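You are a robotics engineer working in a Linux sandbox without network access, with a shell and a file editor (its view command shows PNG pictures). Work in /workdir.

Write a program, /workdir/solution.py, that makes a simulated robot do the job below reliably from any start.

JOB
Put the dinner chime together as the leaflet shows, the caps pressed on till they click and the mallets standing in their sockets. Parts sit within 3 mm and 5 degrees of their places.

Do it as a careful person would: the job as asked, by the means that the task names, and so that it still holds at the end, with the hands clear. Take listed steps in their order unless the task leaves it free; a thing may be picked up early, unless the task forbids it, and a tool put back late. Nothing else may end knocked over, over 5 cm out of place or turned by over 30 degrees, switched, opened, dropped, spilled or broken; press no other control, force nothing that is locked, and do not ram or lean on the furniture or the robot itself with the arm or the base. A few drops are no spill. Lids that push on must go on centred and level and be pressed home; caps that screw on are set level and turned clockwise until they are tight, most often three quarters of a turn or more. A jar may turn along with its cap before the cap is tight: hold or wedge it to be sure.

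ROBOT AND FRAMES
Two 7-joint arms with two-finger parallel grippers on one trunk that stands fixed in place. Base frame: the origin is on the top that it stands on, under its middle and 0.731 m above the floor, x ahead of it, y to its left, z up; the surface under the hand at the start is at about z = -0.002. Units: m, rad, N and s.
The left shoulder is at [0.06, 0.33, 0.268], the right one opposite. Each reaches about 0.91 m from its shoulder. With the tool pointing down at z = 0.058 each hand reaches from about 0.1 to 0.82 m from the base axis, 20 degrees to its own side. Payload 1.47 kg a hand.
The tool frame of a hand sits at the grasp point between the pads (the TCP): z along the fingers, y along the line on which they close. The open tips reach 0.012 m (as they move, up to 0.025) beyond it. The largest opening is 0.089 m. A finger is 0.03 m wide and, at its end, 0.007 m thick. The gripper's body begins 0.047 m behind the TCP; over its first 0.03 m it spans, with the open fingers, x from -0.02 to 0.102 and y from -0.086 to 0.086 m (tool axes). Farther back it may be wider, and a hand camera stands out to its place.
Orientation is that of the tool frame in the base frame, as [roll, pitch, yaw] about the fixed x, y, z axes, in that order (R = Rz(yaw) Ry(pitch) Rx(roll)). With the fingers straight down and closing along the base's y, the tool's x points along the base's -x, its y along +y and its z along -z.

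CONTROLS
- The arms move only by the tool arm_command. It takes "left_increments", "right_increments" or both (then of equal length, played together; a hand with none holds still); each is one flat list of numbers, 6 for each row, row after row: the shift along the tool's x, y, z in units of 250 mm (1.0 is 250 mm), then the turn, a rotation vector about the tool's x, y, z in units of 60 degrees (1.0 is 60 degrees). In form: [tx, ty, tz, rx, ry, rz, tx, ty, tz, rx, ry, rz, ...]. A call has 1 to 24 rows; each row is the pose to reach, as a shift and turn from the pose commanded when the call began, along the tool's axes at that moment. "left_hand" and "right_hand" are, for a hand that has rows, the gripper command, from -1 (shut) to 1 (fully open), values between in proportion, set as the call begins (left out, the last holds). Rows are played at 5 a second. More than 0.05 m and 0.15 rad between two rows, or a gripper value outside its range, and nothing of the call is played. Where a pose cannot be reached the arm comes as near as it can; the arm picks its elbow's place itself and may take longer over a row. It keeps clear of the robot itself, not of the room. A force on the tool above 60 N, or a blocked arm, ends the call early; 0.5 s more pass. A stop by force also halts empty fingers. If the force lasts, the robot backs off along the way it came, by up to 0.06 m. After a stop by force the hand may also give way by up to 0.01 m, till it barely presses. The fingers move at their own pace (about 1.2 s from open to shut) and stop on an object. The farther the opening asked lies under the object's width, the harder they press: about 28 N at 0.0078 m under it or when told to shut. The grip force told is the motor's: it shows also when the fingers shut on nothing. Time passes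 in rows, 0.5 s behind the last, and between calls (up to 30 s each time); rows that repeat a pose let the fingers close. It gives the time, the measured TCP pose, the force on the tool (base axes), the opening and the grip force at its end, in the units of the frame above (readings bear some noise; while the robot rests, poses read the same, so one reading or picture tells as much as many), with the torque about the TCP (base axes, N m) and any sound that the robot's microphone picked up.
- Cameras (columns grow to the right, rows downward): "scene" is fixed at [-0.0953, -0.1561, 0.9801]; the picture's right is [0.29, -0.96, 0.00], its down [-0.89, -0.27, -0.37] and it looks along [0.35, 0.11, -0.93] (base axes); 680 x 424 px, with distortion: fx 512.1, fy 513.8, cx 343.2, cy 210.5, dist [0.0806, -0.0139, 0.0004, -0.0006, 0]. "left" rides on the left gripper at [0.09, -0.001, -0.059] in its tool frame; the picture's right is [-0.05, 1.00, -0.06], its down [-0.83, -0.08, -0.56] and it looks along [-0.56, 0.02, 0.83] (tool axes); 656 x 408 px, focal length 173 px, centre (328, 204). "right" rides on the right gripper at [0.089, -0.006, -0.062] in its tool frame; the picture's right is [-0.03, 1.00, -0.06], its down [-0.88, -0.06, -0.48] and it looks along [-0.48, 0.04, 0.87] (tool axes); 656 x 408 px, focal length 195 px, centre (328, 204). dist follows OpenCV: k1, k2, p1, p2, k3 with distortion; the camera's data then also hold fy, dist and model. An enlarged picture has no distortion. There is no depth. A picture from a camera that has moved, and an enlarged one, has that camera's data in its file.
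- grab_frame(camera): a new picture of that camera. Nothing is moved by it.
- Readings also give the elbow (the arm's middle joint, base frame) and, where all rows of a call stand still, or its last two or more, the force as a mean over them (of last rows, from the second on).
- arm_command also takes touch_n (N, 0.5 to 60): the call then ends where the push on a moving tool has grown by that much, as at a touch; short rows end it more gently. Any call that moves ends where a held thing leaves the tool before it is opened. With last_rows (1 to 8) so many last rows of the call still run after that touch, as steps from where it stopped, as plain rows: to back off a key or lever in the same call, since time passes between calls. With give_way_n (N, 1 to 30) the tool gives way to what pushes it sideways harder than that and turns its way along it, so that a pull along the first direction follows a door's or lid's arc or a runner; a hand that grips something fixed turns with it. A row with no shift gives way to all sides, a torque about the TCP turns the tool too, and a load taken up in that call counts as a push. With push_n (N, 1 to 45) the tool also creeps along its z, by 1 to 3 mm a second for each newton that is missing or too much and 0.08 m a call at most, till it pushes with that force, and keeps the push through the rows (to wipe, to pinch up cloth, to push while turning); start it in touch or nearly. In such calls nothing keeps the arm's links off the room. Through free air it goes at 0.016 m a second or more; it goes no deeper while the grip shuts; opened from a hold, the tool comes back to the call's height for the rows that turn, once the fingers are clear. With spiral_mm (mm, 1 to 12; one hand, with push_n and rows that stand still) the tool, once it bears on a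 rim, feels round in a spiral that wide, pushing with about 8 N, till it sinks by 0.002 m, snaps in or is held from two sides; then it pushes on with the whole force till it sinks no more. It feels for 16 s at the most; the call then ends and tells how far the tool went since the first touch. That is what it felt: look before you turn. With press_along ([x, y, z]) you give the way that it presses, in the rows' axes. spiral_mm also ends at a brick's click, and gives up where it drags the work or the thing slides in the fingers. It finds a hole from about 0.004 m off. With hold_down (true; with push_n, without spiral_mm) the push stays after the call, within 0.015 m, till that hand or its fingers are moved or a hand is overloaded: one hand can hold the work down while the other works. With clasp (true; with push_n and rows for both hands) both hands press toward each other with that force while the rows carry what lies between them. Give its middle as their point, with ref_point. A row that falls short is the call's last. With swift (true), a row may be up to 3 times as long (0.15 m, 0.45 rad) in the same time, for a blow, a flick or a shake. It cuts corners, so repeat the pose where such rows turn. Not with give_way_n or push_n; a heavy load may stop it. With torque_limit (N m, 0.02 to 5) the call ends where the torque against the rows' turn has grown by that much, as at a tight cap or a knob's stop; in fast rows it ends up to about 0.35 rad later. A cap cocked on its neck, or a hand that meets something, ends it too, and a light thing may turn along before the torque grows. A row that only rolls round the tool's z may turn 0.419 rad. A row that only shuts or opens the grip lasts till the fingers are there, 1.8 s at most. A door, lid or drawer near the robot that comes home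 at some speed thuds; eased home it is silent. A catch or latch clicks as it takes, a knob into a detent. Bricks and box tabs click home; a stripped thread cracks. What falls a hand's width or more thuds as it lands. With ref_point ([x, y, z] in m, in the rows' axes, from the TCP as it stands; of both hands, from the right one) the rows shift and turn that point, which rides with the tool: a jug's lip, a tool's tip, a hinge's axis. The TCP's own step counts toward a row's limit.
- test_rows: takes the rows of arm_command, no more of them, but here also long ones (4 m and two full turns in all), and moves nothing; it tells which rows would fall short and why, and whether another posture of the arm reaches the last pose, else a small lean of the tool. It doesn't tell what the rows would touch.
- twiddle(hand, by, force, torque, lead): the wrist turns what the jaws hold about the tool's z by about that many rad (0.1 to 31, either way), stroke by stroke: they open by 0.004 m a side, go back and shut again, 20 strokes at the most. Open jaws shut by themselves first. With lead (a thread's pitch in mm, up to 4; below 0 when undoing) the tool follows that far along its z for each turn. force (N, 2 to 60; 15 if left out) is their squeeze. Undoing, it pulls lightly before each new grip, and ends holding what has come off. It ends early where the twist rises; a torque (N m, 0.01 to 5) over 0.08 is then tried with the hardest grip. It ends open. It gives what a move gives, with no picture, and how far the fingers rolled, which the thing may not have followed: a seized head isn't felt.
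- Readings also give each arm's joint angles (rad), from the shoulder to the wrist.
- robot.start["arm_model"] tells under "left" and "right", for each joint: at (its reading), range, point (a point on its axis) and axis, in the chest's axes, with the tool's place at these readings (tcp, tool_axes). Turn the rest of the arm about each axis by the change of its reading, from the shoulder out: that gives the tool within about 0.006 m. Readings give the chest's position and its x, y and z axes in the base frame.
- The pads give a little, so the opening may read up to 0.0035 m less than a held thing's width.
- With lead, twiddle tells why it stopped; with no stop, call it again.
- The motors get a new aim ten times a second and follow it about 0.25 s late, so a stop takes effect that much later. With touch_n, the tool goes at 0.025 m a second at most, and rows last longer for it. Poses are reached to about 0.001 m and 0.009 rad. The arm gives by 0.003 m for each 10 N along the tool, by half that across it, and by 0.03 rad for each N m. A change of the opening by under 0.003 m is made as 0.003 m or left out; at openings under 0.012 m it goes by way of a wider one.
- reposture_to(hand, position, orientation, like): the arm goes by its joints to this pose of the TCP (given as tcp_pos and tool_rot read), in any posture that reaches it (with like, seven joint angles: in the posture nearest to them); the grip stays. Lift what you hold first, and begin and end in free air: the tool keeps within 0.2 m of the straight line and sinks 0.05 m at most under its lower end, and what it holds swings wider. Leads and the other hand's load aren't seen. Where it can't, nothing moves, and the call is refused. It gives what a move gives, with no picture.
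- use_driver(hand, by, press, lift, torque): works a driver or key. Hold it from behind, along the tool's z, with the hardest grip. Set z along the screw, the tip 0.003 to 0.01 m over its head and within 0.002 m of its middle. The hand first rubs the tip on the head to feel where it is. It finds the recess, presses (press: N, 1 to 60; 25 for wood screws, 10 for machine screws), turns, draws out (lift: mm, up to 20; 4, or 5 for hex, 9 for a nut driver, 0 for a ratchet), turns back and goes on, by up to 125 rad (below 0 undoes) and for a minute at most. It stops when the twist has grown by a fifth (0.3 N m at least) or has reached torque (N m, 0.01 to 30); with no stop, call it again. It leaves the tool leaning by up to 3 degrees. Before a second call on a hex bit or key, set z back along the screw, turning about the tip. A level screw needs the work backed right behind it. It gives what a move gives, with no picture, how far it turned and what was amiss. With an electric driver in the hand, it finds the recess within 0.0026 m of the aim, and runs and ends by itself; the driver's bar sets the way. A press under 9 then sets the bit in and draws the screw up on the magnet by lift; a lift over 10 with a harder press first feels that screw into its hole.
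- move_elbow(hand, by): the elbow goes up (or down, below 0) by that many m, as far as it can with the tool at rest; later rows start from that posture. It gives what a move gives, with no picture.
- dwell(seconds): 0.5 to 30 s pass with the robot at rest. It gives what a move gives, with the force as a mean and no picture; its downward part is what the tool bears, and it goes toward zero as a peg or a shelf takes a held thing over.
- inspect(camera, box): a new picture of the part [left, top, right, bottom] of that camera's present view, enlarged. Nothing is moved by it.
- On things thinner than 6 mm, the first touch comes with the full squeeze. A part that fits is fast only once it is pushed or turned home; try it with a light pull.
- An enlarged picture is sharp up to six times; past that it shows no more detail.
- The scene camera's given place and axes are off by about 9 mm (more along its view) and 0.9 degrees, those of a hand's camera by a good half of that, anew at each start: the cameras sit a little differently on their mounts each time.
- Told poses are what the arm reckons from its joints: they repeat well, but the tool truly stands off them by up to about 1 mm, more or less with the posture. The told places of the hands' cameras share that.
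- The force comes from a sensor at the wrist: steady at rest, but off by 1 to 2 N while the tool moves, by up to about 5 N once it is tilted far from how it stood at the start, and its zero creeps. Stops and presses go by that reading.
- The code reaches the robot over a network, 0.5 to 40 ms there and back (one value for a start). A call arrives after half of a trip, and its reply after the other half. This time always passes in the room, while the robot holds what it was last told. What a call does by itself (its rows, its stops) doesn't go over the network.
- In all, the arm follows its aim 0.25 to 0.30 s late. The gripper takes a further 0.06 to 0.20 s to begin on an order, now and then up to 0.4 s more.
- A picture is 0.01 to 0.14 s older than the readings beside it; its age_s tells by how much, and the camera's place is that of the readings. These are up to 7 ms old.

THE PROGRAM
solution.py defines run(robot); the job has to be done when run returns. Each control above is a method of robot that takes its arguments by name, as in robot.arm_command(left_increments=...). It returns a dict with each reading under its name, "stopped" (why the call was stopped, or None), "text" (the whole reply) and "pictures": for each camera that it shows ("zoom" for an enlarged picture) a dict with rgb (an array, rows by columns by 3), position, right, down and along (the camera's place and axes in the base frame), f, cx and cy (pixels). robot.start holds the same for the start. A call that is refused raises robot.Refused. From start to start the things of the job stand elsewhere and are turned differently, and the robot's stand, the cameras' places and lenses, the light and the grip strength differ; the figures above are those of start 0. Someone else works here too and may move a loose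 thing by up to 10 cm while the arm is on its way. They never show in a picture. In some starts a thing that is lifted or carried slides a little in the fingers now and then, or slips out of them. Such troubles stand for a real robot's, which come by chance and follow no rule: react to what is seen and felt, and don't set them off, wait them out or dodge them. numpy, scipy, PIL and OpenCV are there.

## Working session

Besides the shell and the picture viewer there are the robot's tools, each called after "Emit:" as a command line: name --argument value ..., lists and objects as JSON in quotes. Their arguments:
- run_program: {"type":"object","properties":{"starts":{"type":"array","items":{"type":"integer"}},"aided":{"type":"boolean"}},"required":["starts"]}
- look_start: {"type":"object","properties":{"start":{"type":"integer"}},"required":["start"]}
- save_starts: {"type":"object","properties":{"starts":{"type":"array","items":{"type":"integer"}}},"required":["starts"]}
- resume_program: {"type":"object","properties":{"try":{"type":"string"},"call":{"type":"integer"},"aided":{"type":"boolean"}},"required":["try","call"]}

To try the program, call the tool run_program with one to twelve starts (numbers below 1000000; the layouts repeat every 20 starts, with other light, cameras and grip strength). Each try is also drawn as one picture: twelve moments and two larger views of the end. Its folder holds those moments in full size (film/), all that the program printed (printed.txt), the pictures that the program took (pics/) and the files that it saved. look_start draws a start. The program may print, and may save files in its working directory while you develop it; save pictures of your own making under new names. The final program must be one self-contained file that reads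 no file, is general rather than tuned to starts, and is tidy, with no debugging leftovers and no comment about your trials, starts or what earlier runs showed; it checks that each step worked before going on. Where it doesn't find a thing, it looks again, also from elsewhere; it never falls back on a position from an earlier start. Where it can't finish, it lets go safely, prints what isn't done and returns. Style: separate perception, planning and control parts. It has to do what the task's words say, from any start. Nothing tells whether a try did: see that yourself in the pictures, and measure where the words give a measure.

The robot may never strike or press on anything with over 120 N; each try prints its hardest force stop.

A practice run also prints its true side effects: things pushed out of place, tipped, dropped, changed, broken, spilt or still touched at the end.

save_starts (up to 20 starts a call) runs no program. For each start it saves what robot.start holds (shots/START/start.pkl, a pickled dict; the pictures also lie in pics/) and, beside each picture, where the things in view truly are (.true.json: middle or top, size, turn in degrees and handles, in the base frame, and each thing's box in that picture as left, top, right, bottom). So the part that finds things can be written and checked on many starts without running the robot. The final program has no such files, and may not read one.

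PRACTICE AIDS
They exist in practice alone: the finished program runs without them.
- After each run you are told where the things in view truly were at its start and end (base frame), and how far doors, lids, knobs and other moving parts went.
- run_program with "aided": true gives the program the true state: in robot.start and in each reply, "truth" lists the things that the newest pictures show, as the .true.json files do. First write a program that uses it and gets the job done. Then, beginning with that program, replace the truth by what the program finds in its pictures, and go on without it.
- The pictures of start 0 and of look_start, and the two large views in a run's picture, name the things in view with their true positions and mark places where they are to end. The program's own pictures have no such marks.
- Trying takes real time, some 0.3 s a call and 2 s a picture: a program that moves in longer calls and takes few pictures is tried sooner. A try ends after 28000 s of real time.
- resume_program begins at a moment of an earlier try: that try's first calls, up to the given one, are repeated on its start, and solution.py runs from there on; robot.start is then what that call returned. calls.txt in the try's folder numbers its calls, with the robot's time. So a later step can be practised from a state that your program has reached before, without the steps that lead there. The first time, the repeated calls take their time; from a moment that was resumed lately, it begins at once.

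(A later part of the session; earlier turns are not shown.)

View /workdir/dev/leaf064.png

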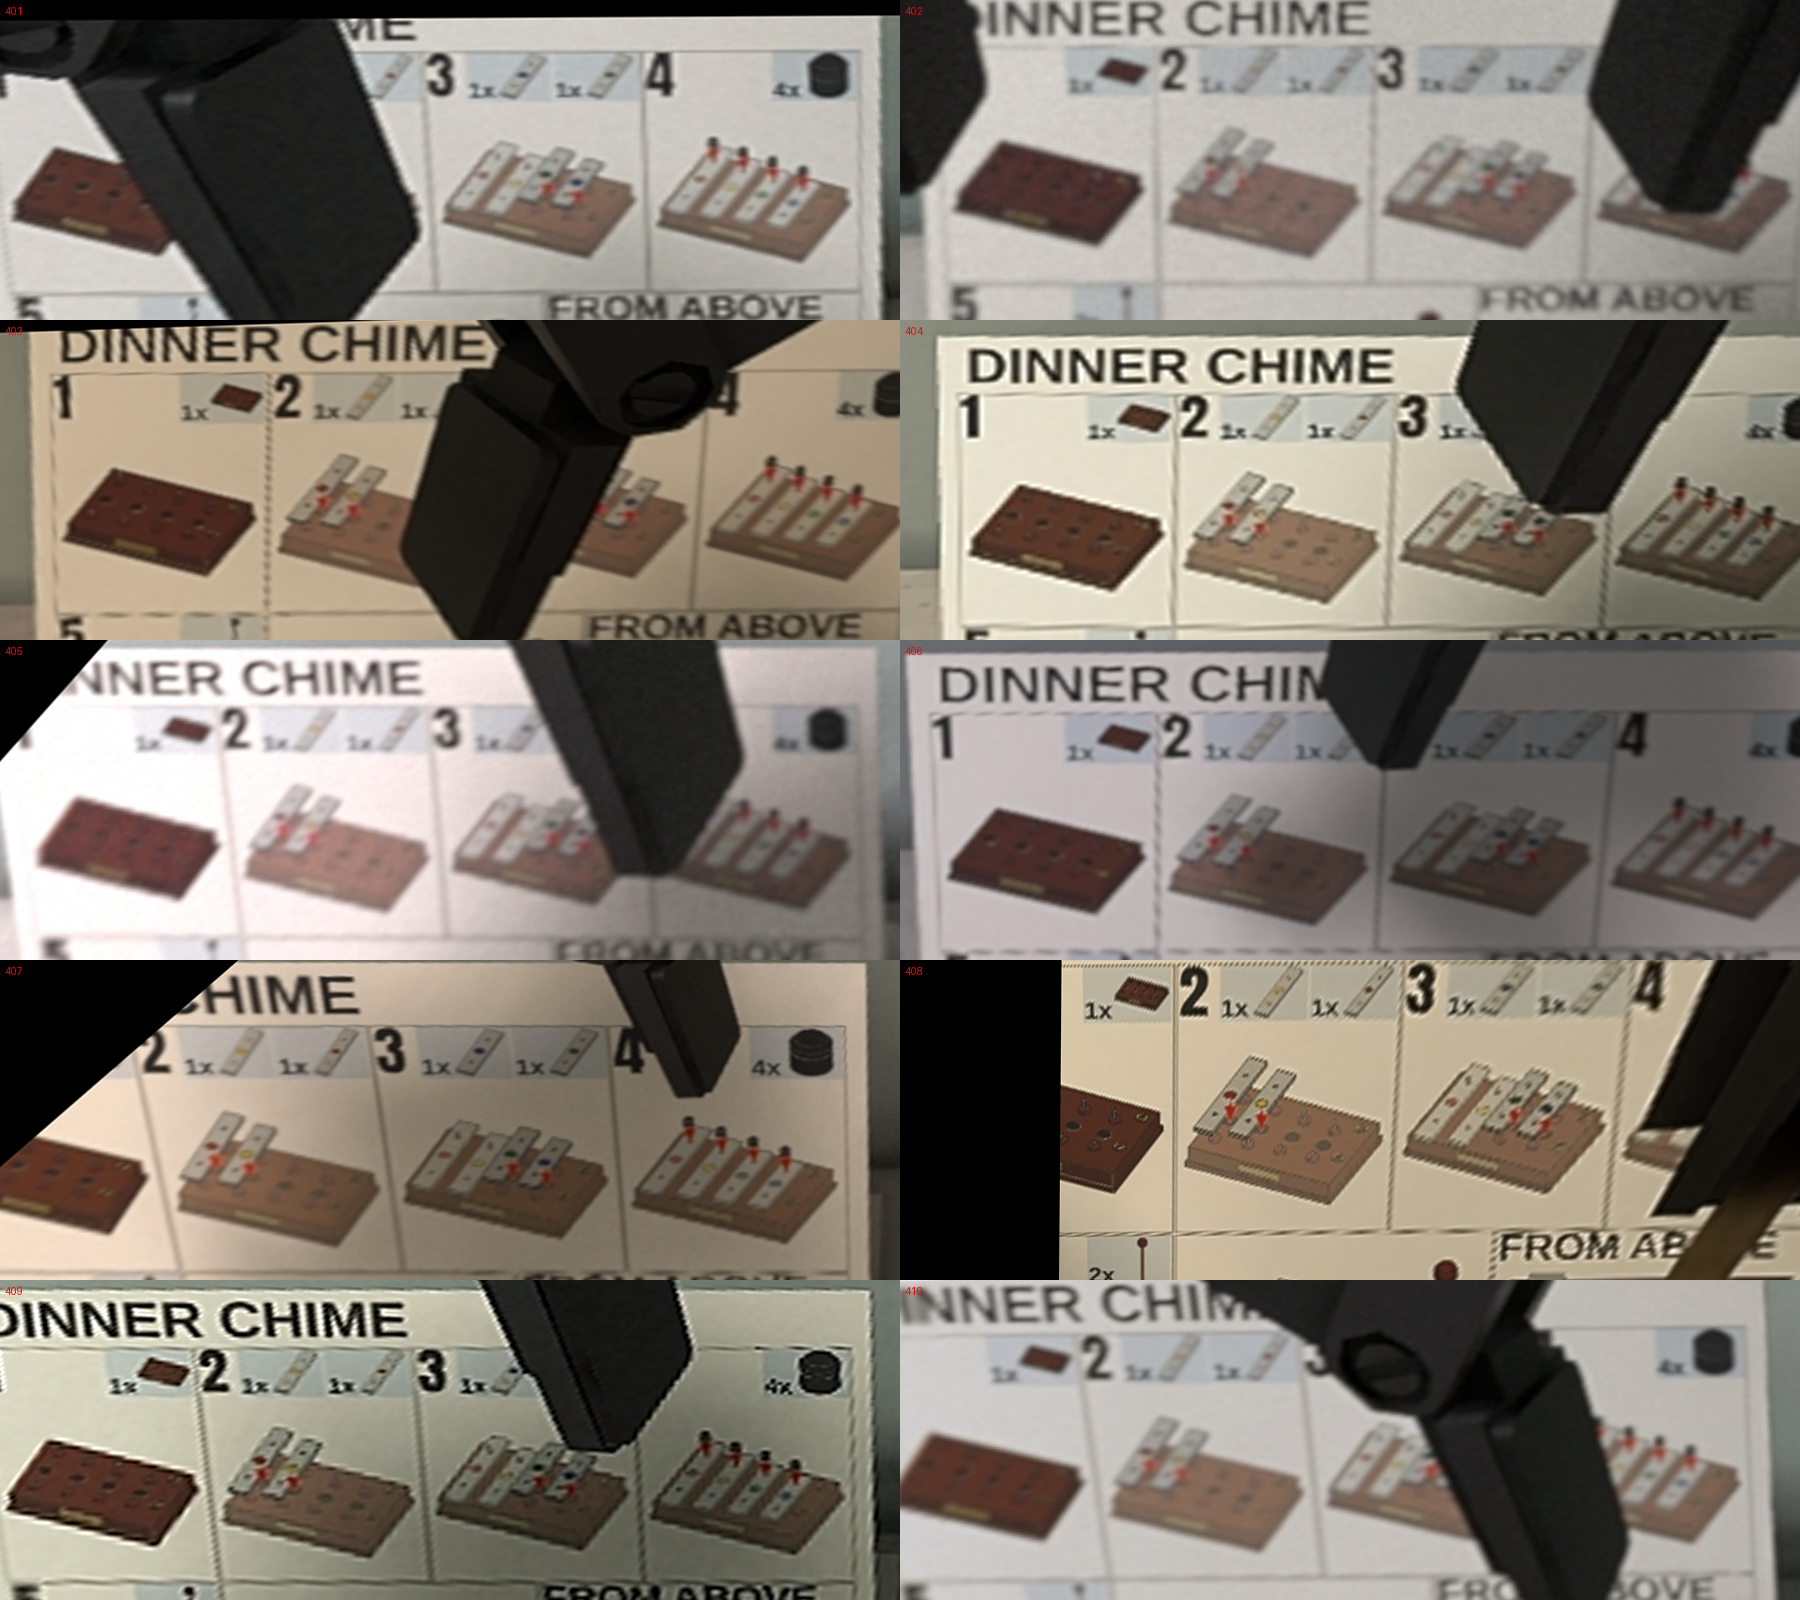

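```bash
cd /workdir && grep -ln -i "leaflet" dev/t*.py | head -20; ls dev/*.png; ls runs | sed 's/_start.*//' | uniq -c | head -12; ls runs/001*/ runs/002*/ | head -40
```

```text
dev/t3.py
dev/t33.py
dev/t35.py
dev/t36.py
dev/t73.py
dev/t77.py
dev/t86.py
dev/a.png
dev/b.png
dev/ends057.png
dev/final064.png
dev/leaf064.png
dev/m0.png
dev/m1.png
dev/m2.png
dev/m3.png
dev/m4.png
dev/o_left0.png
dev/o_left4.png
dev/o_right0.png
dev/o_right4.png
      1 003
      1 004
      1 005
      1 006
     10 007
      1 009
      6 010
      1 011
      1 012
      1 013
      1 014
      1 015ls: cannot access 'runs/001*/': No such file or directory
ls: cannot access 'runs/002*/': No such file or directory
```

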